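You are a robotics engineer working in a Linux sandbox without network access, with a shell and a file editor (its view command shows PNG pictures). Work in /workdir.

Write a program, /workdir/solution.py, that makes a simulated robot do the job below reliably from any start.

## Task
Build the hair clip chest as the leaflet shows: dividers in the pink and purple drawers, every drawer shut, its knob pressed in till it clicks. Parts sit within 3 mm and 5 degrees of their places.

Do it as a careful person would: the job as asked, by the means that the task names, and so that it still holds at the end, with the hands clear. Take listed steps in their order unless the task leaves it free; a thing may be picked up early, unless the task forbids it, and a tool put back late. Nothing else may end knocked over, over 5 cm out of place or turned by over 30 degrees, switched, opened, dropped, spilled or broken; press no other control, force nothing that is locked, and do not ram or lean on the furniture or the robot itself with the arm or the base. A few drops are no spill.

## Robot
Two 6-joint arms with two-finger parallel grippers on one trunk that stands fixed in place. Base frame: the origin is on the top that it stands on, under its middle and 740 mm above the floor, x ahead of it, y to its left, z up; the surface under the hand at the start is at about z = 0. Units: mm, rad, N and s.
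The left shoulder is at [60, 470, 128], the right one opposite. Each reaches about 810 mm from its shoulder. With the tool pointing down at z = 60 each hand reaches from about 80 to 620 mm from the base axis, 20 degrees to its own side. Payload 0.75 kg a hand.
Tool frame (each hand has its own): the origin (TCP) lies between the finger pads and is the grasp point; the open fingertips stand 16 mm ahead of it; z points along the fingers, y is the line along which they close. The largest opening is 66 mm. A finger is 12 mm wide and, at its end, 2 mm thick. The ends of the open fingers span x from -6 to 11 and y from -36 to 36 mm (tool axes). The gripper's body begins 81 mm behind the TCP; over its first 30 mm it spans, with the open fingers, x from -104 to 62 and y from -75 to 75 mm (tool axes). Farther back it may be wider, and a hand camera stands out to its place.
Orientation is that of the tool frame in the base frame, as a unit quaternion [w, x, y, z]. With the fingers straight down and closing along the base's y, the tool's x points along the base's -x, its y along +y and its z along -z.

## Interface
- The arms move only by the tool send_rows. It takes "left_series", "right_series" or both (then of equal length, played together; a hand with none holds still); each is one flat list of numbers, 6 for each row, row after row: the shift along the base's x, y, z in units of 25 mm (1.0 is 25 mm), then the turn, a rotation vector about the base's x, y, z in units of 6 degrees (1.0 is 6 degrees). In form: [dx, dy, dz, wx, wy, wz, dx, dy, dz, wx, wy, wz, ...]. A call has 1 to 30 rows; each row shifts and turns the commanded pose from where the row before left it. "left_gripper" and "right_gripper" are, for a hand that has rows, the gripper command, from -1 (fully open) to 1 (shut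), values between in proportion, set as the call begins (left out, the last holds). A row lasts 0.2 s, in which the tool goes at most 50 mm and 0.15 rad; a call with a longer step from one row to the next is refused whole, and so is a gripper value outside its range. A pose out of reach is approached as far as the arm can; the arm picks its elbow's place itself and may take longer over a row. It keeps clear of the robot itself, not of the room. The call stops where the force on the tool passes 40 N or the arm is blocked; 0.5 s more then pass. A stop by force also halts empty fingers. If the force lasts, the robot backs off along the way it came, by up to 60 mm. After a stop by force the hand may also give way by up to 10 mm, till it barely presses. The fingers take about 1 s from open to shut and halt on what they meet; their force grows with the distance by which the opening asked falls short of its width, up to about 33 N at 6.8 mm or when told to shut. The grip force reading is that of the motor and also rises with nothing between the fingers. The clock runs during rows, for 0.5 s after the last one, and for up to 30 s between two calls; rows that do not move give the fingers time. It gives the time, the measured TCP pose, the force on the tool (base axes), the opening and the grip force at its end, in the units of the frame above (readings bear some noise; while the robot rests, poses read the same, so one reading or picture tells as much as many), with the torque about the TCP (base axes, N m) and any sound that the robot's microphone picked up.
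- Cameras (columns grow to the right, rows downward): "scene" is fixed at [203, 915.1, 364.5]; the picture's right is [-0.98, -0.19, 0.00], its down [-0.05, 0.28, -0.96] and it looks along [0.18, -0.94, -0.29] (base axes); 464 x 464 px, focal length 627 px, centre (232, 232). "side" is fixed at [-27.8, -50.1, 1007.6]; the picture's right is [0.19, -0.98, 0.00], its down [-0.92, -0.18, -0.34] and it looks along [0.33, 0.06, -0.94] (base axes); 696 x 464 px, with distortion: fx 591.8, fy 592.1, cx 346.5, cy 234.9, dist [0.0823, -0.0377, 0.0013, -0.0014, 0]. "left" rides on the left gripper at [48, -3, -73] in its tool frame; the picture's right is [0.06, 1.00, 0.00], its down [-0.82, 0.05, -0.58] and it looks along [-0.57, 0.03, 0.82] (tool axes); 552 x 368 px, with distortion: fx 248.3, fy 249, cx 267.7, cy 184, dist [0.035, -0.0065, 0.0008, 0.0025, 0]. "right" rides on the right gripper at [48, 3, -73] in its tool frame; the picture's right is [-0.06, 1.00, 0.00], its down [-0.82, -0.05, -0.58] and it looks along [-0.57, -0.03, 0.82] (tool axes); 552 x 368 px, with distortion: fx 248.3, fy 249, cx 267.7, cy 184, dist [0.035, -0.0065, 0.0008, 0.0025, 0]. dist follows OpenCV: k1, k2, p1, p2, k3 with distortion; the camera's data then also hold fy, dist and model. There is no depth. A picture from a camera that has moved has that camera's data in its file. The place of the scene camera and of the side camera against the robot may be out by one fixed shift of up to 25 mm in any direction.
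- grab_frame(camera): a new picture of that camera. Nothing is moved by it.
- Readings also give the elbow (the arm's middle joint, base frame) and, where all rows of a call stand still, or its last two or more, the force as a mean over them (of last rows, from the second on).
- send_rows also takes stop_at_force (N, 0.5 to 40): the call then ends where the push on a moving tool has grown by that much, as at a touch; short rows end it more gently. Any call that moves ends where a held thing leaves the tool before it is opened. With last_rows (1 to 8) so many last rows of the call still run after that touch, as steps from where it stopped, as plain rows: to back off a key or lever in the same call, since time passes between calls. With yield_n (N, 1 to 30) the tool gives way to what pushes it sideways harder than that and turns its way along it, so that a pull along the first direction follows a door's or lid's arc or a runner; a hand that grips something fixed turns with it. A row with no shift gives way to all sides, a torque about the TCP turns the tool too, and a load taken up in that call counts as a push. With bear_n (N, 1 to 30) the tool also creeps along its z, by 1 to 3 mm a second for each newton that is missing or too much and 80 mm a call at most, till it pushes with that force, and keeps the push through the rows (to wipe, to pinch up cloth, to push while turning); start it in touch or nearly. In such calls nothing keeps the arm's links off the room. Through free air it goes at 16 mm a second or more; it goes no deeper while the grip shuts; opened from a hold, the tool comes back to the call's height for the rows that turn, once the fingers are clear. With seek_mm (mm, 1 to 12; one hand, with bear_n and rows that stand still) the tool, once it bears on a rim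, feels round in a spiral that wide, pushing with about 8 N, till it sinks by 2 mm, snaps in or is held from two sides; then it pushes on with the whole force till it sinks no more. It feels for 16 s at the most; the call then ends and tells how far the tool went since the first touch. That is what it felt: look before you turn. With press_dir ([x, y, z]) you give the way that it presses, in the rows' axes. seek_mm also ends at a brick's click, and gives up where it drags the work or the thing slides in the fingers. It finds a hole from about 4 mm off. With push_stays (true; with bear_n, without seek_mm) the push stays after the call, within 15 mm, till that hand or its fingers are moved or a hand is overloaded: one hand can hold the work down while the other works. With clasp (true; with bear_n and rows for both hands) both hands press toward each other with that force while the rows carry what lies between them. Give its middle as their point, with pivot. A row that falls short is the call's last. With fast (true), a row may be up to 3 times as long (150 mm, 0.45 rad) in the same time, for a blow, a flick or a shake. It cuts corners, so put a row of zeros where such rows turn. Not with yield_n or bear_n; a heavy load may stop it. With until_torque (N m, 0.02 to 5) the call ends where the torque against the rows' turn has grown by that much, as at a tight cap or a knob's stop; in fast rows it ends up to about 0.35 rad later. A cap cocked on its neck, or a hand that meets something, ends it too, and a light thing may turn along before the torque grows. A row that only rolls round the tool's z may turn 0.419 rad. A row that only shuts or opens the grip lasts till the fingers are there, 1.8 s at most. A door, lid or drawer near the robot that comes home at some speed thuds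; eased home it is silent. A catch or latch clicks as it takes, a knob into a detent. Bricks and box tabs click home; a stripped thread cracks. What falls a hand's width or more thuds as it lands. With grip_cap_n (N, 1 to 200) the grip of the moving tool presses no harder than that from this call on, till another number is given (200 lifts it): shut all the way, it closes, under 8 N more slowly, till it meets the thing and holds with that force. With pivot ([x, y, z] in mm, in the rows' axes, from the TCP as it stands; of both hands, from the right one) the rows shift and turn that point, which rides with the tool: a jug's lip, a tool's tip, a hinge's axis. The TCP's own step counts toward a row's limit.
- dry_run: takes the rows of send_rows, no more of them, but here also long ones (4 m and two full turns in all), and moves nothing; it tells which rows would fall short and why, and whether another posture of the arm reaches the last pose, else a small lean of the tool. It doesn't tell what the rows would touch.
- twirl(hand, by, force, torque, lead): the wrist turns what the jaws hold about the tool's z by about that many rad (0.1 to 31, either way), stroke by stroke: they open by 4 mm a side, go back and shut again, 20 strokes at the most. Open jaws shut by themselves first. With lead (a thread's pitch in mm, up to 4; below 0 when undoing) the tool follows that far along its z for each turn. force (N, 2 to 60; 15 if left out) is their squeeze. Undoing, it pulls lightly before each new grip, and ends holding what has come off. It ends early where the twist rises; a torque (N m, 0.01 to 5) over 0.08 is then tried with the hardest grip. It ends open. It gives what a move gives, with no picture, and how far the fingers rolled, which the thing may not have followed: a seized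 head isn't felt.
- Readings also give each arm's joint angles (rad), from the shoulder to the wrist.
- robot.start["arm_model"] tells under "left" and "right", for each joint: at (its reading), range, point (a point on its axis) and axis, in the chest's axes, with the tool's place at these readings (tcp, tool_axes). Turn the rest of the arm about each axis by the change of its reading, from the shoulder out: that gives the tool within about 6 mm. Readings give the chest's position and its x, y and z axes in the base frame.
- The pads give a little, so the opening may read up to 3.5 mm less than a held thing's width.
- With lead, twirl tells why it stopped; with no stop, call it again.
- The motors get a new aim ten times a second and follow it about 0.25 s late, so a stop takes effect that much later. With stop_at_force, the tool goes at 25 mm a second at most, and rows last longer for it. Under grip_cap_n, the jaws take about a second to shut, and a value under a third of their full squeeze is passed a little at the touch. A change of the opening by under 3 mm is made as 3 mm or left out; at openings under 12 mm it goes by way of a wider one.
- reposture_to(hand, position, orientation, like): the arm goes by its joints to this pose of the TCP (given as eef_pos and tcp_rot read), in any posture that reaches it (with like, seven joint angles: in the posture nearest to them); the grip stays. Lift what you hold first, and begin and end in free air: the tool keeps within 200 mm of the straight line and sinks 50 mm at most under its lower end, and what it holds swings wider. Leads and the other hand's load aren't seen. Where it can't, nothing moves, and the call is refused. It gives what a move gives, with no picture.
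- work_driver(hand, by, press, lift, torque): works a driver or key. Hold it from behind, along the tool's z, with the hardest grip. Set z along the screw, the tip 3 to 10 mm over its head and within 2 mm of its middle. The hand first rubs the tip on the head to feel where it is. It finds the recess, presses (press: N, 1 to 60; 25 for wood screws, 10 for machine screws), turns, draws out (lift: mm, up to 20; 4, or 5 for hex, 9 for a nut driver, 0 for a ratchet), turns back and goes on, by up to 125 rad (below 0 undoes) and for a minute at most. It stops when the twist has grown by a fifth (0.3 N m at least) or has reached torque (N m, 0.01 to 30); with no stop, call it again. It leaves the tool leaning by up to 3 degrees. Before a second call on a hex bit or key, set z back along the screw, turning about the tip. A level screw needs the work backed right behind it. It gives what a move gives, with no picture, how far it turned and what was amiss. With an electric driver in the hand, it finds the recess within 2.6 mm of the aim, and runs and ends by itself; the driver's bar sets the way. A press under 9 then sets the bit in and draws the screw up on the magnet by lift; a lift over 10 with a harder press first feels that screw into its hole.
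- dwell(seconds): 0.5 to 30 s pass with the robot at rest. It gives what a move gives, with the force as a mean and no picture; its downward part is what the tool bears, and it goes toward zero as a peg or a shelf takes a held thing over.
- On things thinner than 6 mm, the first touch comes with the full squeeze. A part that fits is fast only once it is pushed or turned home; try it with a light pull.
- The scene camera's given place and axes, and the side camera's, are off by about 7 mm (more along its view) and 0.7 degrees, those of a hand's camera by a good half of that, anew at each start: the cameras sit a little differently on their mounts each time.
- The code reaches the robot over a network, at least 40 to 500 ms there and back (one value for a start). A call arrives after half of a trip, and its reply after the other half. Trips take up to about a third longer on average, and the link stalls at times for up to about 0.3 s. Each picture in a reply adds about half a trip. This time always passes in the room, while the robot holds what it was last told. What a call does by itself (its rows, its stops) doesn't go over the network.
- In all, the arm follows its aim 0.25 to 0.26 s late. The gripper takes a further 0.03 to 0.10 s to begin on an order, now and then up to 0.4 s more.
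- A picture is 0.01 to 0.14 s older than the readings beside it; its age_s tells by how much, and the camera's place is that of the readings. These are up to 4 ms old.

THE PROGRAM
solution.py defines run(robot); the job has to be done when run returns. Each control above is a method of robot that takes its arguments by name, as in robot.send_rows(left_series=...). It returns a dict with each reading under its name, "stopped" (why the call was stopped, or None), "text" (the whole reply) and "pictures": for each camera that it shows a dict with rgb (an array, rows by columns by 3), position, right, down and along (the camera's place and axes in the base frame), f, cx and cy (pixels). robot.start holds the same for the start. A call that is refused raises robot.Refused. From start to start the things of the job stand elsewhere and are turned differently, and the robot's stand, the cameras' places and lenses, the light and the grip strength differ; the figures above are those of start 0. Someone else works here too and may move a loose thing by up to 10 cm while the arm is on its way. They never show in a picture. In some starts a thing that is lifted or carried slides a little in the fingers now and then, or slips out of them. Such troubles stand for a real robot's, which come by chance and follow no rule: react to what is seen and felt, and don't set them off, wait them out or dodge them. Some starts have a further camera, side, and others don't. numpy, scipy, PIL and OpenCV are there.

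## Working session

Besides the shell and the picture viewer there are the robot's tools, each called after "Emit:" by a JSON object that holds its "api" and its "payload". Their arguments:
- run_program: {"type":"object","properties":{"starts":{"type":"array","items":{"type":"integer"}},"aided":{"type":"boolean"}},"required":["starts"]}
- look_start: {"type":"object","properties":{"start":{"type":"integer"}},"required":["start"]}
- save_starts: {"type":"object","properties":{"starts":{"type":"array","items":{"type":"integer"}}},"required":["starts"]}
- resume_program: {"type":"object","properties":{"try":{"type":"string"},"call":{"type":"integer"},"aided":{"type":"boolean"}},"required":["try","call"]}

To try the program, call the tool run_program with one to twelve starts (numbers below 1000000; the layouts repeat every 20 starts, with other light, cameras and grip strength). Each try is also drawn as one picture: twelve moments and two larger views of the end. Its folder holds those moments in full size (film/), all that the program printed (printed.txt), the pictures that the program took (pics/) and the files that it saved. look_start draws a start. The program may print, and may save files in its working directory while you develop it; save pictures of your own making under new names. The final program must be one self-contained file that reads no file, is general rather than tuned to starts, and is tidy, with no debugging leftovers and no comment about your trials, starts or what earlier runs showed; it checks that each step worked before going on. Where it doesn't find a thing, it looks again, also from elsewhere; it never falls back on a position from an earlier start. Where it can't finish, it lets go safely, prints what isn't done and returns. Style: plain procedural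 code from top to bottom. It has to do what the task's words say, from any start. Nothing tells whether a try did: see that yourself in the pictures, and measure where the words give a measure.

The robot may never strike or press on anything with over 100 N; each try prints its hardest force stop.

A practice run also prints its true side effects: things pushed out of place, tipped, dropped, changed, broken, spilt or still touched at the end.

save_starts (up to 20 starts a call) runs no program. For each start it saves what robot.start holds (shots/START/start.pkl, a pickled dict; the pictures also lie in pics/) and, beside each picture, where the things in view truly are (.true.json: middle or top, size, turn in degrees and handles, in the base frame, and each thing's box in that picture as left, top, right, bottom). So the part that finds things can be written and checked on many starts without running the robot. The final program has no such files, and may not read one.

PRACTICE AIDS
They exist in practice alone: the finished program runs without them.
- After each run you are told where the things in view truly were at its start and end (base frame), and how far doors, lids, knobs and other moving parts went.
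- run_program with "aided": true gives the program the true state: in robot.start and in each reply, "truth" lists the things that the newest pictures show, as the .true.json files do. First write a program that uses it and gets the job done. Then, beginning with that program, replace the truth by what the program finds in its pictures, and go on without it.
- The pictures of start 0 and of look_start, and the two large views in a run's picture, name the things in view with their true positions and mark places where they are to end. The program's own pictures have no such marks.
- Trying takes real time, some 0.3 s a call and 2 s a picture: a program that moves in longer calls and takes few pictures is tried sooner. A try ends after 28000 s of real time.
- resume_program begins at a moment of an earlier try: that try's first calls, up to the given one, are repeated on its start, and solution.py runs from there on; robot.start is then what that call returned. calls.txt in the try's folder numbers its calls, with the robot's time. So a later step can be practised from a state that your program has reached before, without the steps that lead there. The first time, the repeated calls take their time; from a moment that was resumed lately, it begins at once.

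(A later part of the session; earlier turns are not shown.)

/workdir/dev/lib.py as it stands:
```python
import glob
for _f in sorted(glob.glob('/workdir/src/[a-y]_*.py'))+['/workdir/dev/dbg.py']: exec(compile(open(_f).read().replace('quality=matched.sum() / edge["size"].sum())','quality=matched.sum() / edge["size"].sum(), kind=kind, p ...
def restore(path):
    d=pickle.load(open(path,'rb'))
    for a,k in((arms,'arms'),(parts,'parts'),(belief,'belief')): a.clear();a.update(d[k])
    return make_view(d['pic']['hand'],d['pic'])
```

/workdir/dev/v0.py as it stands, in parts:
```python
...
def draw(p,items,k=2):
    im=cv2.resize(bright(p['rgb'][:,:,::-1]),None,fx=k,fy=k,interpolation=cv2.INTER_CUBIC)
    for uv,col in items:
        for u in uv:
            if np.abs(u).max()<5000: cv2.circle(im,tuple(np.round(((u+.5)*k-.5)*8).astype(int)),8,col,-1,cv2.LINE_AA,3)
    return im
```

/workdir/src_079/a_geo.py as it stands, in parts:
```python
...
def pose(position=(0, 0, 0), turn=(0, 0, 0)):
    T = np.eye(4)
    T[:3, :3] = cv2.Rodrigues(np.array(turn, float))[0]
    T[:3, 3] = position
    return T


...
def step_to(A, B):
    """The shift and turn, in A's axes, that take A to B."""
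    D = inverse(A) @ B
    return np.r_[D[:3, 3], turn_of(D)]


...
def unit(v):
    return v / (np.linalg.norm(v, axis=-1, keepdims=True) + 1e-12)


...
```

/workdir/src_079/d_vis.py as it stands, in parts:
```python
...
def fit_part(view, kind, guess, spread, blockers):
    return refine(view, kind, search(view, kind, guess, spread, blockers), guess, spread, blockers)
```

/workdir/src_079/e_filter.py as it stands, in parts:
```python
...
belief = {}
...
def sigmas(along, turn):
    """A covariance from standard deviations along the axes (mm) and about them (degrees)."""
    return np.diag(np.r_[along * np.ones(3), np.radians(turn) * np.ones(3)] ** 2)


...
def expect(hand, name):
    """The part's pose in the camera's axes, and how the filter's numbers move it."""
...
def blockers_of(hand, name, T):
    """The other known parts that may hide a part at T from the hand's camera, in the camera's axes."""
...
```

```bash
cd /workdir; for s in 172 173 175 178; do echo "#### $s"; grep "== staged\|on chest" runs/081_start$s/out.txt | sed -E "s/\('clip chest base'[^)]*\), //; s/\('chest tier', \[[0-9., -]*80.0\], [^)]*\), //; s/\('chest tier', \[[0-9., -]*119.0\], [^)]*\), //" | cut -c1-170; done; echo; grep -v "fr \|settle" runs/081_start172/out.txt | awk '/== staged top/{n++} n>=2' | head -64 | cut -c1-150
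```

```text
#### 172
== staged tier 1 (0, 0, 14, 0) call 242 [('chest tier', [355.0, -1.0, 80.0], [57.0, 102.0], -90.0)]
  on chest True [-0.41  0.19 -1.   -0.36 -0.06  0.07]
== staged tier 1 (-4, 2, 30, 0) call 279 [('chest tier', [356.0, 3.0, 86.0], [63.0, 108.0], -90.0)]
  on chest True [-4.17  1.38  5.5  -0.03 -0.13 -0.01]
  on chest False [60. 40.  4.  0.  0.  0.]
== staged tier 2 (-25, 5, 40, 8) call 436 [('chest tier', [361.0, 23.0, 122.0], [95.0, 149.0], -81.0)]
  on chest True [-25.19   5.22   3.09  -0.05   3.01   8.58]
== staged tier 2 (-45, -10, 45, -5) call 473 [('chest tier', [348.0, 41.0, 123.0], [94.0, 152.0], -95.0)]
  on chest True [-44.61  -6.72   3.22  -0.56   4.8   -5.08]
== staged top (0, 0, 14, 0) call 781 [('chest top', [356.0, -1.0, 153.0], [135.0, 171.0], -90.0)]
  on chest True [-0.47  0.67 -0.3   0.27 -0.16  0.29]
== staged top (10, 15, 35, -10) call 817 [('chest top', [369.0, -12.0, 157.0], [135.0, 178.0], -101.0)]
  on chest True [ 12.09  13.78   2.82  -0.47  -2.92 -10.27]
  on chest False [60. 40.  4.  0.  0.  0.]
  on chest False [60. 40.  4.  0.  0.  0.]
#### 173
== staged tier 1 (0, 0, 14, 0) call 232 [('chest tier', [345.0, 0.0, 80.0], [57.0, 102.0], -89.0)]
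  on chest True [ 0.99 -0.3  -1.65  0.16 -0.4  -0.17]
== staged tier 1 (-4, 2, 30, 0) call 268 [('chest tier', [346.0, 3.0, 86.0], [63.0, 108.0], -89.0)]
  on chest True [-3.67  1.56  5.21 -0.07 -0.13 -0.08]
== staged tier 2 (-25, 5, 40, 8) call 395 [('chest tier', [350.0, 24.0, 122.0], [95.0, 149.0], -81.0)]
  on chest True [-24.75   5.12   3.12  -0.05   2.95   8.18]
== staged tier 2 (-45, -10, 45, -5) call 430 [('chest tier', [339.0, 42.0, 123.0], [94.0, 152.0], -95.0)]
  on chest True [-44.95  -5.21   3.44  -0.36   4.85  -5.42]
== staged top (0, 0, 14, 0) call 633 [('chest top', [346.0, 0.0, 153.0], [135.0, 171.0], -89.0)]
  on chest True [-1.03  1.33 -0.91  0.06 -0.11  0.01]
== staged top (10, 15, 35, -10) call 671 [('chest top', [361.0, -10.0, 157.0], [135.0, 178.0], -99.0)]
  on chest True [10.72 16.45  2.62 -0.15 -3.1  -9.66]
#### 175
== staged tier 1 (0, 0, 25, 0) call 184 [('chest tier', [346.0, -1.0, 80.0], [57.0, 102.0], -90.0)]
  on chest True [-0.29  0.03 -1.16  0.01 -0.02 -0.05]
== staged tier 1 (10, 15, 35, -10) call 220 [('chest tier', [361.0, -10.0, 83.0], [57.0, 109.0], -100.0)]
  on chest True [  9.11  15.4    3.22  -0.36  -3.08 -10.21]
== staged tier 2 (-12, -22, 40, 14) call 346 [('chest tier', [328.0, 11.0, 123.0], [96.0, 150.0], -75.0)]
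  on chest True [-11.63 -21.49   4.06  -3.98   0.33  14.47]
== staged tier 2 (-2, -1, 40, 1) call 383 [('chest tier', [345.0, 2.0, 125.0], [102.0, 147.0], -89.0)]
  on chest True [-3.12 -1.12  4.82 -0.15 -0.39  0.69]
== staged top (0, 0, 14, 0) call 569 [('chest top', [347.0, -1.0, 153.0], [135.0, 171.0], -90.0)]
  on chest True [-1.19  2.12 -1.02  0.21 -0.   -0.14]
== staged top (-10, 0, 60, 3) call 607 [('chest top', [346.0, 8.0, 156.0], [135.0, 178.0], -87.0)]
  on chest True [-9.28 -0.14  2.85  0.37  2.35  3.01]
#### 178
== staged tier 1 (0, 0, 25, 0) call 199 [('chest tier', [347.0, -2.0, 80.0], [57.0, 102.0], -90.0)]
  on chest True [-0.12  0.42 -0.99  0.03 -0.16  0.05]
== staged tier 1 (10, 15, 35, -10) call 241 [('chest tier', [364.0, -11.0, 83.0], [57.0, 109.0], -101.0)]
  on chest True [ 10.03  17.84   2.91  -0.26  -2.94 -10.65]
== staged tier 2 (-12, -22, 40, 14) call 366 [('chest tier', [326.0, 9.0, 122.0], [94.0, 149.0], -76.0)]
  on chest True [-12.19 -21.65   1.63  -2.18   2.56  13.5 ]
== staged tier 2 (-2, -1, 40, 1) call 405 [('chest tier', [346.0, -2.0, 124.0], [99.0, 149.0], -89.0)]
  on chest True [-0.56 -0.36  4.31  1.34  0.83  0.8 ]
== staged top (0, 0, 14, 0) call 617 [('chest top', [348.0, -1.0, 153.0], [135.0, 171.0], -90.0)]
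  on chest True [-1.43  2.5  -1.28  0.25  0.04 -0.02]
== staged top (-10, 0, 60, 3) call 654 [('chest top', [346.0, 7.0, 156.0], [135.0, 178.0], -87.0)]
  on chest True [-9.69 -0.55  2.5   0.43  2.61  2.83]

== staged top (10, 15, 35, -10) call 817 [('clip chest base', [355.0, -1.0, 32.0], [0.0, 63.0], -90.0), ('chest tier', [355.0, -1.0, 80.0], [57.0, 102
TROUBLE staged drop
    [826 r] tier 2 s0 q0.77 n70 chi6 [-0.18  0.27  0.51  0.58 -0.32  0.11]
  on chest True [ 12.09  13.78   2.82  -0.47  -2.92 -10.27]
    [832 l] top s0 q0.93 n104 chi0 [-2.07  0.58 -0.67  0.17 -0.32  0.21]
    [835 l] top s0 q0.91 n62 chi1 [-0.01 -0.18 -0.06 -0.12  0.33 -0.07]
  pick miss top [-0.17 -0.44  0.23  0.16  0.02 -0.02]
    [842 r] tier 2 s0 q0.76 n84 chi6 [-1.04 -0.7  -0.26 -0.04  0.37  0.03]
    [844 l] top s0 q0.93 n56 chi1 [ 0.18  0.36 -0.46 -0.08  0.39  0.07]
    [845 r] tier 2 s0 q0.77 n74 chi7 [ 0.75  0.35 -0.09  0.2   0.18 -0.13]
    [845 r] top s0 q0.74 n66 chi19 [-0.62  7.39  0.04  0.72 -0.36  0.22]
    [847 r] tier 2 s0 q0.82 n78 chi2 [-0.14 -0.13  0.15 -0.16  0.13 -0.03]
    [847 r] top s0 q0.83 n81 chi18 [ 0.39  0.46 -1.29  0.22 -0.06 -0.88]
  before [-0.36  0.32  2.24] [ 0.04 -0.05 -0.21] [0. 0. 0.]
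  pressed [ 0.73 -0.2  -1.89]
  borne [ 0.45 -0.2  -2.35]
    [857 r] tier 2 s0 q0.78 n75 chi3 [-0.15 -0.33  0.52 -0.1   0.06 -0.03]
    [857 r] top s0 q0.82 n78 chi10 [ 0.01  0.74  0.1   0.08 -0.41 -0.24]
  before [ 0.02 -0.45  2.45] [0.08 0.02 0.22] [0. 0. 0.]
  pressed [ 0.47 -0.02 -1.38]
  borne [-1.45 -1.3  -2.48]
    [865 r] tier 2 s0 q0.81 n82 chi2 [ 0.21 -0.11  0.12  0.04 -0.02 -0.13]
    [865 r] top s0 q0.80 n77 chi51 [ 0.74  0.01 -0.06  0.33 -0.99  0.12]
    moved top 0.5
  before [ 0.24 -0.23  2.09] [ 0.21  0.02 -0.39] [0.7 0.  0. ]
  pressed [ 0.7  -1.03 -1.84]
  borne [ 0.33 -0.36 -2.59]
    [873 r] tier 2 s0 q0.81 n76 chi1 [-0.04 -0.14  0.03 -0.13  0.07 -0.09]
    [873 r] top s0 q0.82 n79 chi12 [ 0.73  0.39  0.19  0.24 -0.51 -0.18]
  before [-0.17 -0.22  2.39] [ 0.19 -0.17  0.05] [-0.7  0.   0. ]
  pressed [-1.31 -0.94 -1.19]
  borne [-2.73 -1.24 -2.42]
    [880 r] tier 2 s0 q0.77 n78 chi1 [-0.05 -0.2   0.07 -0.05  0.03 -0.11]
    [880 r] top s0 q0.84 n81 chi33 [ 0.3   0.22  0.04  0.5  -0.71  0.17]
    moved top 0.5
  before [-0.2   0.34  2.03] [-0.09 -0.03  0.2 ] [0.  0.7 0. ]
  pressed [ 0.06 -0.29 -1.14]
  borne [-1.59 -0.65 -2.45]
    [888 r] tier 2 s0 q0.81 n75 chi3 [-0.15 -0.16  0.13 -0.18  0.05 -0.16]
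    [888 r] top s0 q0.84 n80 chi40 [ 0.48  1.29 -0.21  0.47 -0.91 -0.09]
    moved top 0.5
  before [ 0.28 -0.27  3.19] [ 0.   -0.28 -0.24] [ 0.  -0.7  0. ]
  pressed [ 0.82  0.33 -2.32]
  borne [ 0.97  0.13 -2.78]
    [897 r] tier 2 s0 q0.80 n77 chi0 [-0.15 -0.12  0.   -0.05  0.04 -0.04]
    [897 r] top s0 q0.88 n84 chi8 [-0.14  0.98 -0.36 -0.13  0.21 -0.29]
  before [0.92 0.89 2.9 ] [ 0.2  -0.23 -0.26] [0.7 0.7 0. ]
  pressed [ 1.39  0.52 -3.02]
  borne [ 1.02  0.4  -3.23]
    [905 r] tier 2 s0 q0.81 n64 chi5 [-0.19 -0.43 -0.07 -0.17  0.19 -0.1 ]
    [905 r] top s0 q0.87 n85 chi5 [ 0.16  0.56  0.11 -0.02 -0.23  0.12]
  home [1.08 0.84 2.93] [ 0.87 -0.57 -0.22] 4.26900651037896
TROUBLE top does not go down
    [913 r] tier 2 s0 q0.78 n79 chi3 [-0.03  0.31 -0.11  0.2   0.15 -0.22]
    [915 l] top s0 q0.96 n55 chi23 [-0.59 -1.43  1.1  -0.34  0.33  0.77]
    moved top 0.5
    [916 r] tier 2 s0 q0.70 n81 chi6 [-0.28 -0.17  0.23  0.4   0.02 -0.01]
    [916 r] top s0 q0.73 n66 chi3 [ 0.36  0.64  0.44 -0.39 -0.33 -0.35]
    [918 r] tier 2 s0 q0.77 n72 chi2 [ 0.06 -0.3   0.07 -0.06 -0.07 -0.06]
    [918 r] top s0 q0.83 n80 chi8 [ 0.92 -1.2  -0.66  0.2  -0.1  -0.11]
  before [ 0.25 -0.06  3.04] [-0.29  0.36 -0.08] [0. 0. 0.]
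  pressed [ 0.95 -0.07 -2.41]
  borne [ 0.79 -0.37 -2.69]
    [925 r] tier 2 s0 q0.79 n76 chi2 [ 0.24  0.06  0.19  0.06 -0.07 -0.09]
```

```bash
cd /workdir && grep -v "fr \|settle" runs/081_start175/out.txt | awk '/== staged top/{n++} n>=2' | head -50 | cut -c1-150; echo; for f in runs/064_start*/out.txt runs/058_start*/out.txt; do grep -B1 "put_on top" $f | grep home | cut -c1-100; done
```

```text
== staged top (-10, 0, 60, 3) call 607 [('clip chest base', [347.0, -1.0, 32.0], [0.0, 63.0], -90.0), ('chest tier', [347.0, -1.0, 80.0], [57.0, 102.0
TROUBLE staged drop
    [616 r] tier 2 s0 q0.80 n71 chi2 [ 0.   -0.    0.16  0.14  0.01 -0.21]
  on chest True [-9.28 -0.14  2.85  0.37  2.35  3.01]
    [622 l] top s0 q0.96 n85 chi0 [-2.22 -0.37 -0.11 -0.62  0.69 -0.27]
    [625 l] top s0 q0.94 n61 chi0 [-0.14  0.18 -0.17  0.35 -0.16  0.04]
  pick miss top [-0.09 -0.4   0.16  0.29  0.37  0.06]
    [632 r] tier 2 s0 q0.78 n78 chi3 [ 0.15  0.54  0.08  0.34  0.03 -0.17]
    [634 l] top s0 q0.96 n55 chi0 [ 0.1   0.25  0.07  0.31 -0.12 -0.06]
    [635 r] tier 2 s0 q0.71 n74 chi3 [-0.38 -0.19 -0.01  0.16  0.11 -0.08]
    [635 r] top s0 q0.70 n60 chi22 [-1.34  3.67 -2.51 -2.26 -0.14  1.67]
    [637 r] tier 2 s0 q0.75 n74 chi2 [-0.16 -0.3   0.24 -0.1  -0.02 -0.06]
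    [637 r] top s0 q0.70 n64 chi9 [-0.77  1.43 -0.66  0.32  0.41  0.86]
  before [0.75 0.07 2.68] [ 0.1  -0.11  0.15] [0. 0. 0.]
  pressed [-0.21 -0.04 -1.71]
  borne [-2.2  -0.76 -3.17]
    [647 r] tier 2 s0 q0.77 n67 chi1 [-0.12 -0.08  0.02  0.05 -0.03 -0.06]
    [647 r] top s0 q0.82 n77 chi54 [ 1.95 -1.12  2.5   0.89 -0.91 -0.35]
    moved top 2
  home [-2.   -2.92  4.88] [ 0.31 -0.15  0.45] 5.302132294289601
TROUBLE top does not go down
    [655 r] tier 2 s0 q0.70 n74 chi1 [-0.01 -0.38  0.77  0.08 -0.1   0.01]
    [657 l] top s0 q0.96 n56 chi13 [-0.79 -0.65 -1.71 -0.09  0.13 -0.16]
    [658 r] tier 2 s0 q0.71 n75 chi3 [-0.2   0.4  -0.14  0.21 -0.04 -0.1 ]
    [658 r] top s0 q0.78 n70 chi1 [-0.44  0.21  0.63  0.08 -0.05 -0.07]
    [660 r] tier 2 s0 q0.78 n77 chi5 [-0.04  0.1   0.24  0.08 -0.31 -0.06]
    [660 r] top s0 q0.82 n76 chi5 [ 1.22 -0.63 -0.03  0.08 -0.07 -0.18]
  before [0.36 0.25 2.95] [ 0.18 -0.26 -0.44] [0. 0. 0.]
  pressed [ 0.21  0.16 -0.82]
  borne [-1.42 -0.09 -1.17]
    [668 r] tier 2 s0 q0.73 n72 chi3 [ 0.04 -0.38 -0.18 -0.02 -0.22 -0.06]
    [668 r] top s0 q0.82 n76 chi10 [-0.01  0.33 -0.44  0.24 -0.31  0.28]
  before [0.21 0.27 3.47] [ 0.05 -0.14 -0.24] [0. 0. 0.]
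  pressed [ 1.61 -0.65 -0.86]
  borne [ 1.28 -1.   -1.07]
    [677 r] tier 2 s0 q0.77 n77 chi1 [ 0.07 -0.19  0.02 -0.1  -0.03 -0.09]
    [677 r] top s0 q0.82 n76 chi3 [ 0.2   0.29  0.25 -0.13  0.03  0.04]
  before [ 1.11 -0.38  2.31] [ 0.12 -0.01  0.03] [0.7 0.  0. ]
  pressed [ 1.88 -0.3  -0.37]
  borne [ 0.88 -0.49 -0.69]
    [684 r] tier 2 s0 q0.77 n73 chi2 [ 0.36  0.05 -0.12  0.03 -0.17 -0.11]
    [684 r] top s0 q0.85 n79 chi3 [ 0.16 -0.12  0.57  0.08 -0.01 -0.07]
  before [-1.26 -0.46  2.92] [-0.16  0.08 -0.1 ] [-0.7  0.   0. ]
  pressed [-0.12  0.45 -1.58]
  borne [-1.15 -0.45 -6.46]
    [693 r] tier 2 s0 q0.85 n61 chi7 [-0.22 -0.5   0.1   0.08 -0.36 -0.11]
    [693 r] top s0 q0.76 n65 chi24 [ 0.35  0.7  -0.62  0.4  -0.52  0.1 ]
    moved top 0.5
  home [-0.66 -0.02 -1.  ] [-0.17 -0.16  0.31] -0.6794757373611158
== 26 put_on top at call 694 t=1361 cpu=116

  home [-0.7  -0.78 -0.59] [ 0.04 -0.22 -0.23] -0.321146358919533
  home [-1.11  0.02 -0.99] [ 0.3  -0.01  0.32] -0.7408786365365201
  home [-0.59 -0.27  0.3 ] [-0.08  0.11  0.22] 0.4806722694792631
  home [-0.84 -0.14 -0.47] [0.08 0.29 0.16] -0.07367751517027071
  home [-1.11  0.78 -0.65] [-0.12  0.05  0.21] -0.49646715470630265
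  home [-1.02  1.09 -1.1 ] [-0.05 -0.27  0.14] -0.7483234333932935
  home [-1.19 -0.09 -1.07] [-0.12 -0.02  0.17] -0.9571496366764332
  home [-1.01  0.49 -1.23] [-0.06  0.06  0.55] -1.1219635977565081
  home [-0.61 -0.09 -0.78] [ 0.45 -0.23  0.15] -0.1630750274952324
  home [-0.88 -0.7  -0.66] [-0.07 -0.09 -0.23] -0.5031288826002699
  home [-1.76  0.97 -0.04] [0.43 0.13 0.42] 0.45755351166199787
  home [-1.27 -0.34 -0.84] [-0.12 -0.04 -0.02] -0.7052089389478424
  home [-1.19  0.58 -0.5 ] [-0.06  0.39  0.08] -0.013489285021498987
  home [-1.64  0.07 -0.78] [-0.22  0.35  0.01] -0.2172964434308181
  home [-0.7  -0.51  0.64] [-0.2  -0.2   0.04] 1.0222772951500616
  home [-0.91 -0.62 -0.5 ] [ 0.17 -0.06 -0.14] -0.2926825488122298
  home [-0.91 -0.12 -0.23] [ 0.05 -0.33  0.27] 0.18205350862923747
  home [-0.95 -0.28 -0.06] [0.12 0.29 0.15] 0.36034054038484137
```

```bash
cd /workdir && grep -v "fr \|settle" runs/081_start172/out.txt | awk '/== staged top/{n++} n>=2' | grep "before\|borne\|home\|TROUBLE\|pick" | awk '/before/{printf "%s ", $0; next} {print}' | sed -E 's/ +/ /g' | cut -c1-130 | tail -n +9; echo; echo "pushes per top / tier in ordinary runs:"; python3 - <<'EOF'
import glob,re
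for kind in ('top','tier'):
  out=[]
  for f in sorted(glob.glob('/workdir/runs/064_*/out.txt')+glob.glob('/workdir/runs/058_*/out.txt')+glob.glob('/workdir/runs/046_*/out.txt')+glob.glob('/workdir/runs/081_*/out.txt')):
    s=open(f).read()
    for m in re.finditer(r'pick miss %s(.*?)put_on %s'%(kind,kind),s,re.S): out.append(m.group(1).count('borne'))
  print(kind,out)
EOF
python3 - <<'EOF'
import cv2,numpy as np
r='/workdir/runs/081_start172/'
ims=[cv2.imread(r+'%04d.jpg'%n) for n in (842,845,897,905)]
cv2.imwrite('/workdir/v/a.jpg',np.vstack([np.hstack(ims[:2]),np.hstack(ims[2:])]))
EOF
```

```text
 before [0.92 0.89 2.9 ] [ 0.2 -0.23 -0.26] [0.7 0.7 0. ] borne [ 1.02 0.4 -3.23]
 home [1.08 0.84 2.93] [ 0.87 -0.57 -0.22] 4.26900651037896
TROUBLE top does not go down
 before [ 0.25 -0.06 3.04] [-0.29 0.36 -0.08] [0. 0. 0.] borne [ 0.79 -0.37 -2.69]
 before [ 0.26 -0.21 2.69] [0.1 0.12 0.25] [0. 0. 0.] borne [-1.7 1.19 -2.75]
 before [ 0.56 -0.36 2.66] [ 0.05 -0.01 0.22] [0.7 0. 0. ] borne [ 1.76 0.31 -2.96]
 before [-0.6 0.22 2.39] [-0.05 0.14 0.37] [-0.7 0. 0. ] borne [-0.98 -1.12 -2.93]
 before [0.12 0.74 2.48] [ 0.01 -0.19 -0.32] [0. 0.7 0. ] borne [-0.04 0.15 -3.06]
 home [-0.41 0.76 2.84] [ 0.46 -0.43 -0.82] 3.689657448407343
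TROUBLE top does not go down
 pick miss top [ 0.6 0.17 -0.21 -0.04 -0.13 0.31]
 before [-0.49 -0.09 2.75] [ 0.2 -0.16 0.12] [0. 0. 0.] borne [ 0.94 0.1 -2.68]
 before [0.11 0.1 2.68] [ 0.21 -0.21 -0.04] [0. 0. 0.] borne [ 0.74 -0.02 0.69]
 before [0.72 0.43 2.63] [ 0. -0.17 -0.1 ] [0.7 0. 0. ] borne [ 1.69 -1.58 -3.33]
 home [ 1.21 -2.33 3.35] [ 0.77 -0.66 -0.03] 4.702143730146828
TROUBLE top does not go down
 before [ 0.22 -0.13 2.46] [-0.21 0.24 0.05] [0. 0. 0.] borne [-0.67 0.72 -3.63]
 home [-0.76 1.03 2.64] [ 0.93 -0.66 0.02] 4.122622715724257
TROUBLE top does not go down
 pick miss top [-0.78 0.07 0.13 0.09 -0.01 -0.13]
 before [-0.4 -0.01 1.88] [ 0.03 -0.02 0.02] [0. 0. 0.] borne [ 0.5 0.36 -3.24]
 home [0.05 0.82 2.74] [ 0.71 -0.49 -0.15] 3.85051623366493
TROUBLE top does not go down

pushes per top / tier in ordinary runs:
top [1, 1, 1, 1, 1, 1, 1, 1, 1, 2, 5, 1, 1, 1, 1, 1, 1, 1, 1, 1, 1, 1, 1, 1, 1, 2, 1, 1, 1, 1, 1, 5, 4]
tier [1, 1, 1, 1, 1, 1, 2, 1, 1, 1, 1, 1, 1, 1, 1, 1, 1, 1, 1, 1, 1, 1, 1, 1, 2, 1, 1, 1, 1, 1, 1, 1, 1, 1, 1, 1, 1, 1, 1, 1, 1, 1, 1, 1, 1, 2, 1, 1, 1, 1, 1, 1, 1, 1, 1, 1, 1, 1, 1, 3, 1, 1, 1, 1, 1, 1, 1, 2]
```

View /workdir/v/a.jpg

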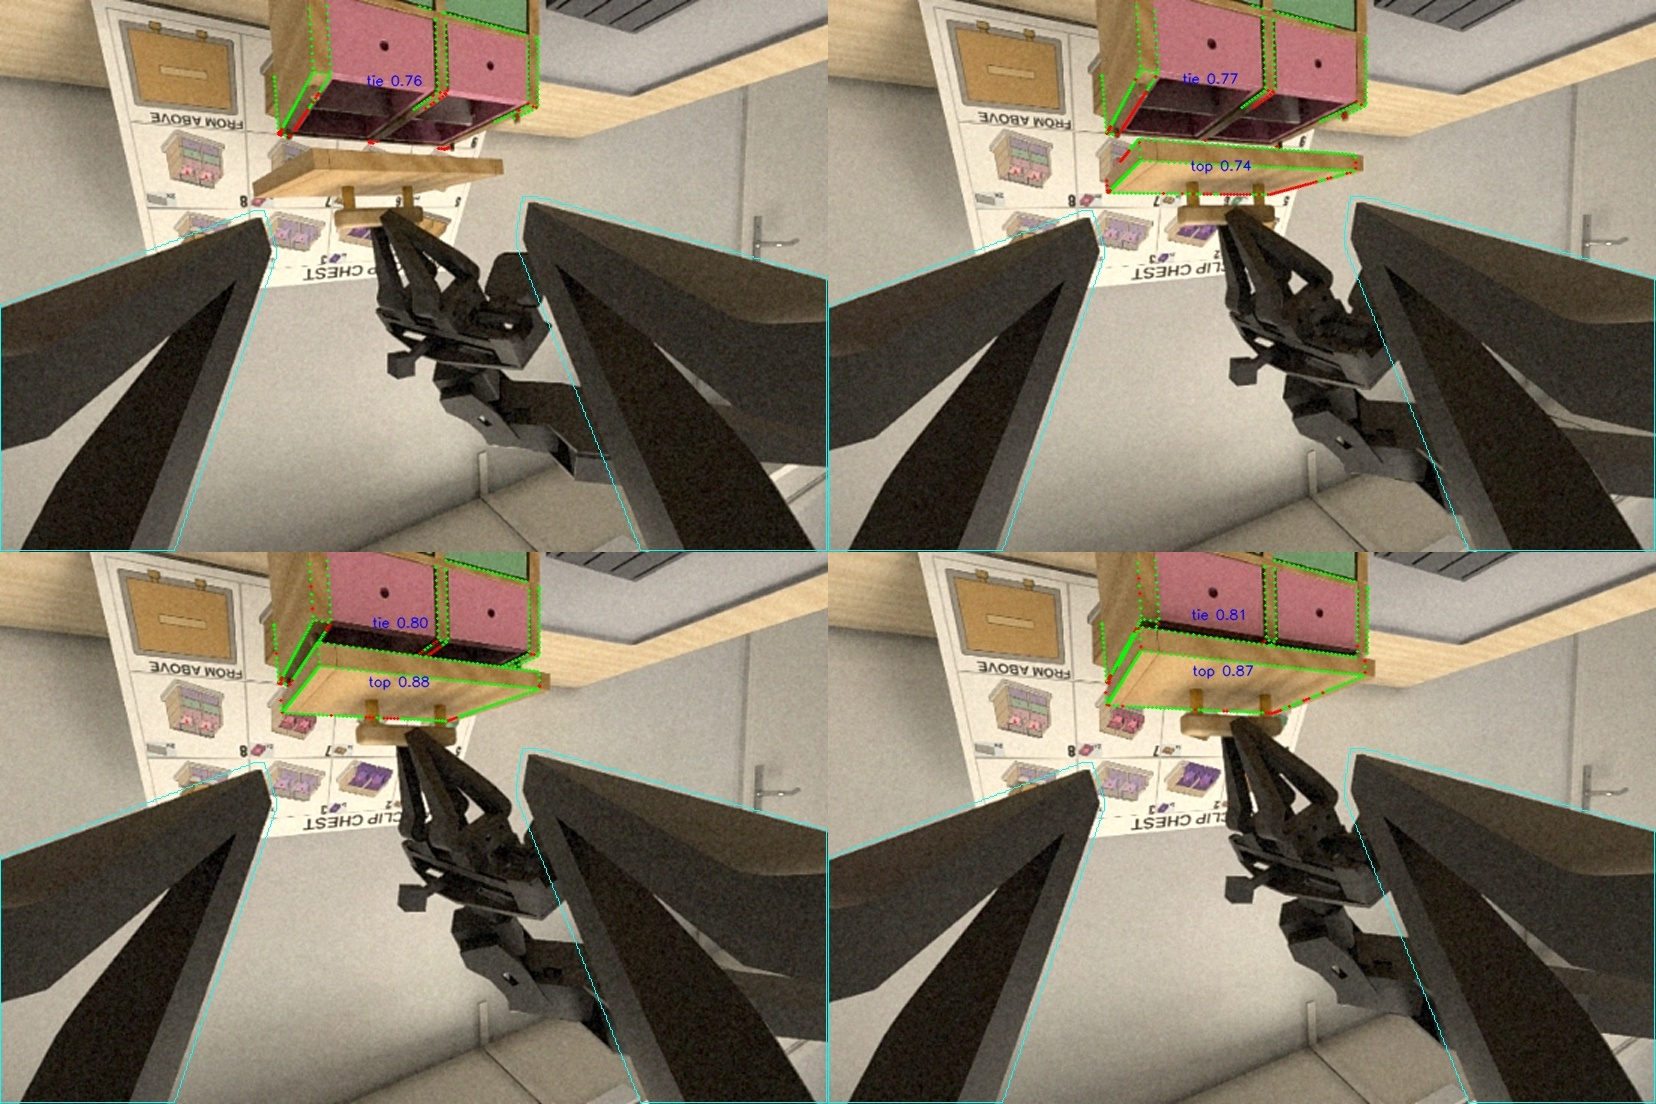

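```bash
cd /workdir && sed -n '/^def visible_edges\|^def edges_seen\|^def outline/,/^def fit_part/p' src/d_vis.py | head -150; grep -n "^def " src/d_vis.py
```

```text
def outline(view, kind, T, blockers):
    """The edge samples that show of a part at T in the camera's axes; blockers are other parts there.

    A wooden face counts only where a strip of it, two pixels wide, shows along the edge.
    """
    eye, E, wooden = inverse(T)[:3, 3], shape(kind)["edges"], COLOUR[kind] == "wood"
    facing = np.stack([(unit(eye - E[:, :3]) * E[:, k:k + 3]).sum(1) for k in (3, 6)], 1)
    keep = facing.prod(1) < 0 if kind == "knob" else facing.max(1) > 0.05
    keep &= in_view(view, carry(T, E[:, :3]))
    keep[keep] = skims_knob(eye, E[keep]) if kind == "knob" else ~hidden(shape(kind)["boxes"], eye, E[keep, :3])
    for other, place in blockers:
        into, boxes = inverse(place) @ T, shape(other)["boxes"]
        p, m, n = E[keep, :3], E[keep, 3:6], E[keep, 6:9]
        gone = hidden(boxes, inverse(place)[:3, 3], carry(into, p))
        if COLOUR[other] == COLOUR[kind]:
            gone |= inside(boxes, carry(into, p + 1.6 * m - n)) | inside(boxes, carry(into, p + 1.6 * n - m))
        elif kind in DRAWERS:
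            gone |= inside(boxes, carry(into, p + (0, 1.5, 4)))
        elif wooden and other in DRAWERS:
            gone |= inside(boxes, carry(into, p + (0, 3, 2))) & (np.maximum(m, n)[:, 2] > 0.5)
        keep[keep] = ~gone
    E, facing = E[keep], facing[keep]
    if wooden:
        width = 2 * np.linalg.norm(eye - E[:, :3], axis=1, keepdims=True) / view["f"] / facing.clip(0.05)
        for k, (face, other_face) in enumerate(((E[:, 3:6], E[:, 6:9]), (E[:, 6:9], E[:, 3:6]))):
            strip = E[:, :3] - other_face * width[:, k:k + 1]
            shows = inside(shape(kind)["boxes"], strip - 0.3 * face)
            for other, place in blockers:
                shows &= ~hidden(shape(other)["boxes"], inverse(place)[:3, 3], carry(inverse(place) @ T, strip))
            facing[~shows, k] = np.minimum(facing[~shows, k], 0)
        E, facing = E[facing.max(1) > 0.05], facing[facing.max(1) > 0.05]
    onto_face = -np.where(facing[:, :1] > facing[:, 1:], E[:, 6:9], E[:, 3:6])
    pixels, J = pixel_jacobian(view, T, E[:, :3])
    tangents = project(view, carry(T, E[:, :3] + 0.1 * unit(np.cross(E[:, 3:6], E[:, 6:9])))) - pixels
    normals = unit(tangents[:, ::-1] * (-1, 1))
    normals *= np.where((np.einsum("nij,nj->ni", J[..., :3], onto_face) * normals).sum(1) > 0, -1, 1)[:, None]
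    # A drawer is brighter on top than on its shaded inner faces; lit says on which side of the edge the top lies.
    inner = (kind in DRAWERS) & (np.abs(E[:, :2]) < (26, 45)).all(1) & (E[:, 5] + E[:, 8] > 0.5)
    lit = inner * np.where(onto_face[:, 2] < -0.5, -1, 1)
    return dict(points=E[:, :3], pixels=pixels, normals=normals, J=J, rim=facing.min(1) < 0, line=E[:, 10].astype(int),
                lit=lit, size=np.minimum(np.linalg.norm(tangents, axis=1) * 10 * E[:, 9] / 6, 1),
                tinted=(E[:, 2] > PLINTH + 0.1) | (kind != "base"))


def edge_maps(view, sigma):
    """For each of eight directions, how near each pixel is to an edge across that direction."""
    if "edges" not in view:
        gx, gy = cv2.Sobel(view["smooth"], -1, 1, 0) / 8, cv2.Sobel(view["smooth"], -1, 0, 1) / 8
        xx, xy, yy = (gx * gx).sum(2), (gx * gy).sum(2), (gy * gy).sum(2)
        across = [np.sqrt(np.abs(xx * c * c + 2 * xy * c * s + yy * s * s))
                  for c, s in ((np.cos(a), np.sin(a)) for a in np.arange(8) * np.pi / 8)]
        view["edges"] = [np.where(view["free"], np.clip((across[k] - 1.3 * across[(k + 4) % 8] - 0.6) / 4, 0, 1), 0.15)
                         for k in range(8)]
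    if ("edges", sigma) not in view:
        view["edges", sigma] = np.vstack([blur(image, sigma) for image in view["edges"]])
    return view["edges", sigma]


def search(view, kind, T, spread, blockers):
    """Narrows a wide guess (T, with covariance spread) down by rounds of random tries."""
    rng = np.random.default_rng(0)
    height, width = view["free"].shape
    tint = np.where(view["free"], colour_mask(view, COLOUR[kind]), 0.5)
    for _ in range(9):
        edge = outline(view, kind, T, blockers)
        if len(edge["points"]) < 12:
            break
        some = rng.permutation(len(edge["points"]))[:140]
        pixels, normals, J, rim, tinted, lit = (edge[key][some]
                                                for key in ("pixels", "normals", "J", "rim", "tinted", "lit"))
        scatter = np.sqrt(np.einsum("nij,jk,nik->", J, spread, J) / len(J) / 2)
        if scatter < 0.8:
            break
        sigma = 1.0 if scatter < 3 else 2.0 if scatter < 8 else 4.0
        tries = rng.standard_normal((1500, 6)) @ np.linalg.cholesky(spread).T
        at = np.clip(pixels + np.einsum("nij,kj->kni", J, tries), 0, (width - 1, height - 1))
        layer = np.round(np.arctan2(normals[:, 1], normals[:, 0]) / np.pi * 8) % 8 * height
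        score = sample(edge_maps(view, sigma), at + np.c_[0 * layer, layer]).mean(1) * (1 + sigma / 2)
        soft = blur(tint, sigma)
        score += (sample(soft, at - normals * sigma) * tinted).mean(1)
        score -= (sample(soft, at + normals * (1 + 1.5 * sigma)) * rim * tinted).mean(1) * 0.7
        if lit.any():
            grey = blur(view["smooth"].mean(2), sigma)
            score += (np.tanh((sample(grey, at - normals * sigma) - sample(grey, at + normals * sigma)) / 8) * lit).mean(1)
        best = tries[np.argsort(-score)[:25]]
        T, spread = nudge(T, best[:8].mean(0)), np.cov(best.T) + 0.1 * spread
    return T


def refine(view, kind, T, guess, spread, blockers):
    """Draws the part's edges onto those of the picture. Returns the fit, or None if too little shows."""
    tint, prior = colour_mask(view, COLOUR[kind]), np.linalg.inv(spread)
    image, inset = (60 * np.minimum(view["chroma"][..., :1], 0.85), 3) if kind == "knob" else (view["smooth"], 1.5)
    for reach in (3, 2.5, 2, 1.5, 1.5):
        edge = outline(view, kind, T, blockers)
        pixels, normals = edge["pixels"], edge["normals"]
        if len(pixels) < 12:
            return None
        fine, change = edge_offsets(image, pixels, normals, reach)
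        coloured = sample(tint, pixels[:, None] + normals[:, None] * (fine[..., None] - inset))
        coloured = np.where(edge["tinted"][:, None] & (kind != "divider"), np.minimum(1.0, 0.1 + 2 * coloured), 1.0)
        if kind == "knob":
            coloured *= 1 - sample(tint, pixels[:, None] + normals[:, None] * (fine[..., None] + 2.5))
        within, beyond = (sample(view["smooth"], pixels[:, None] + normals[:, None] * (fine[..., None] + s)).sum(2)
                          for s in (-1, 1))
        merit = np.clip(change / 8 - 0.2, 0, 1) * coloured * ((within - beyond) * edge["lit"][:, None] >= 0)
        best = (merit * np.exp(-0.5 * (fine / (0.7 * reach)) ** 2)).argmax(1)[:, None]
        miss, merit = np.take_along_axis(fine, best, 1)[:, 0], np.take_along_axis(merit, best, 1)[:, 0]
        A, step = np.einsum("ni,nij->nj", normals, edge["J"]), np.zeros(6)
        if kind == "knob":
            # Brass glints, so its colour gives the edge, and that lies a little off all round.
            share = 0.85 * merit / (merit.sum() + 1e-6)
            A, miss = 0.6 * (A - share @ A), 0.6 * (miss - share @ miss)
        noise = np.where(edge["tinted"], 0.35, 1.5)
        for _ in range(4):
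            weight = merit * edge["size"] / (1 + ((miss - A @ step) / (0.25 * reach)) ** 2) / noise ** 2
            step = np.linalg.solve(A.T @ (A * weight[:, None]) + prior, A.T @ (weight * miss) + prior @ step_to(T, guess))
        T, miss = nudge(T, step), miss - A @ step
    matched = np.minimum(4 * merit, 1) * np.exp(-0.5 * (miss / 0.6) ** 2) * edge["size"]
    weight /= 1 + np.bincount(edge["line"], weight)[edge["line"]] * (A[:, :3] ** 2).sum(1) * LINE_ERROR ** 2
    U, strength, V = np.linalg.svd(A * np.sqrt(weight)[:, None], full_matrices=False)
    return dict(pose=T, rows=strength[:, None] * V, miss=U.T @ (np.sqrt(weight) * miss), support=matched.sum(),
                quality=matched.sum() / edge["size"].sum())


def fit_part(view, kind, guess, spread, blockers):
14:def project(view, points):
25:def rays(view, pixels):
31:def pixel_jacobian(view, T, points):
38:def sample(image, pixels, how=cv2.INTER_LINEAR):
43:def blur(image, sigma):
47:def chroma(rgb):
52:def balance_colours(hand, view):
66:def colour_mask(view, colour):
83:def finger_points(points, width):
89:def make_view(hand, picture):
103:def in_view(view, points):
112:def edge_offsets(image, pixels, normals, reach):
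125:def find_mount(hand, picture, reply):
161:def skims_knob(eye, E):
169:def outline(view, kind, T, blockers):
213:def edge_maps(view, sigma):
227:def search(view, kind, T, spread, blockers):
258:def refine(view, kind, T, guess, spread, blockers):
294:def fit_part(view, kind, guess, spread, blockers):
```

```bash
cd /workdir && cat > dev/k37.py <<'EOF'
import os,sys,re
os.environ['OMP_NUM_THREADS']=os.environ['OPENBLAS_NUM_THREADS']='1'
exec(open('/workdir/dev/lib.py').read())
log=note=lambda *a:None
ims=[]
for run,n in (('081_start172',845),('081_start172',897),('081_start175',635),('081_start175',637)):
    v=restore('runs/%s/%04d.pkl'%(run,n));T,G=expect('right','top');u=unit(T[:3,3])
    S=G@belief['P']@G.T;w=T[:3,:3].T@u
    print(run,n,'sd los',np.sqrt(w@S[:3,:3]@w),'sd',np.sqrt(np.diag(S))*[1,1,1,57,57,57])
    for d in (-16,-12,-8,-4,0,4,8,12):
        f=fit_part(v,'top',pose(d*u)@T,sigmas(1.5,1),blockers_of('right','top',T))
        print('  ',d,'los %.1f q%.2f n%d'%((f['pose'][:3,3]-T[:3,3])@u,f['quality'],f['support']),step_to(T,f['pose'])*[1,1,1,57,57,57])
        if (n,d) in ((845,-4),(897,-12),(635,-4)):
            im=draw(v,[f],k=5,mask=False);c=(f['pixels'].mean(0)*5).astype(int);ims.append(im[c[1]-170:c[1]+250,c[0]-520:c[0]+620])
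cv2.imwrite('v/a.jpg',np.vstack(ims))
EOF
python3 dev/k37.py
```

```text
081_start172 845 sd los 2.108957423409783 sd [1.47 1.91 2.02 0.58 0.48 0.38]
   -16 los -7.0 q0.57 n55 [ 5.37 -4.81  2.24  0.16 -0.7  -2.13]
   -12 los -3.8 q0.64 n60 [ 3.4  -2.25  1.79  0.3  -0.47 -1.01]
   -8 los -2.4 q0.67 n63 [ 2.56 -1.09  1.53  0.32 -0.34 -0.51]
   -4 los -1.6 q0.69 n64 [ 2.12 -0.41  1.37  0.31 -0.28 -0.27]
   0 los 1.3 q0.70 n64 [ 0.37  1.89  0.92  0.39 -0.08  0.76]
   4 los 5.9 q0.74 n67 [ 0.72  7.16 -0.09  0.69 -0.49 -0.5 ]
   8 los 8.9 q0.77 n68 [ 0.15 10.12 -0.67  0.87 -0.56 -0.66]
   12 los 13.3 q0.71 n62 [-3.58 12.59 -3.69 -1.77 -0.06  1.64]
081_start172 897 sd los 0.7084170198662392 sd [0.43 0.69 0.54 0.14 0.14 0.19]
   -16 los -8.6 q0.84 n84 [ 1.6  -8.49  2.51 -0.89  0.57  0.44]
   -12 los -8.2 q0.84 n84 [ 1.41 -8.14  2.41 -0.86  0.62  0.52]
   -8 los -7.6 q0.85 n84 [ 1.18 -7.59  2.25 -0.82  0.65  0.6 ]
   -4 los -2.7 q0.81 n79 [ 0.27 -2.72  0.8  -0.4   0.46  0.21]
   0 los 1.2 q0.87 n84 [-0.25  1.12 -0.4  -0.12  0.22 -0.35]
   4 los 1.9 q0.87 n84 [-0.57  1.76 -0.59 -0.07  0.27 -0.23]
   8 los 2.6 q0.86 n83 [-0.84  2.39 -0.77 -0.02  0.31 -0.15]
   12 los 5.6 q0.78 n74 [-1.55  5.28 -1.58  0.26  0.32 -0.26]
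081_start175 635 sd los 2.209039286924398 sd [1.66 2.   2.13 0.68 0.51 0.41]
   -16 los -7.7 q0.60 n55 [ 5.96 -5.52  1.19 -0.34 -0.82 -2.23]
   -12 los -4.2 q0.68 n61 [ 3.67 -2.79  0.72 -0.17 -0.63 -1.05]
   -8 los -1.9 q0.75 n66 [ 2.21 -0.99  0.36 -0.1  -0.45 -0.21]
   -4 los -0.7 q0.76 n68 [ 1.5  -0.02  0.15 -0.08 -0.35  0.18]
   0 los 3.0 q0.67 n58 [-0.99  2.61 -1.76 -1.52 -0.12  1.48]
   4 los 5.2 q0.71 n61 [-2.37  4.15 -2.74 -2.19 -0.01  2.16]
   8 los 7.2 q0.73 n61 [-3.62  5.67 -3.12 -2.22  0.15  2.84]
   12 los 12.0 q0.72 n60 [-1.82 11.93 -4.21 -1.79 -0.53 -0.05]
081_start175 637 sd los 1.1338149605784211 sd [0.76 0.98 0.73 0.17 0.16 0.34]
   -16 los -6.6 q0.75 n71 [ 3.02 -5.16  3.11  1.85 -0.26 -0.65]
   -12 los -4.0 q0.82 n78 [ 2.29 -2.72  2.5   2.09 -0.14 -0.65]
   -8 los -3.3 q0.84 n79 [ 2.   -2.16  2.34  2.13 -0.06 -0.51]
   -4 los -2.7 q0.84 n79 [ 1.71 -1.64  2.19  2.15  0.01 -0.37]
   0 los -1.6 q0.83 n78 [ 1.33 -0.62  1.9   2.22  0.08 -0.27]
   4 los 4.4 q0.82 n75 [ 0.56  5.47  0.21  2.74 -0.34 -1.16]
   8 los 6.9 q0.84 n77 [ 0.01  7.96 -0.45  2.96 -0.36 -1.3 ]
   12 los 8.1 q0.84 n76 [-0.41  9.   -0.73  3.03 -0.29 -1.17]
```

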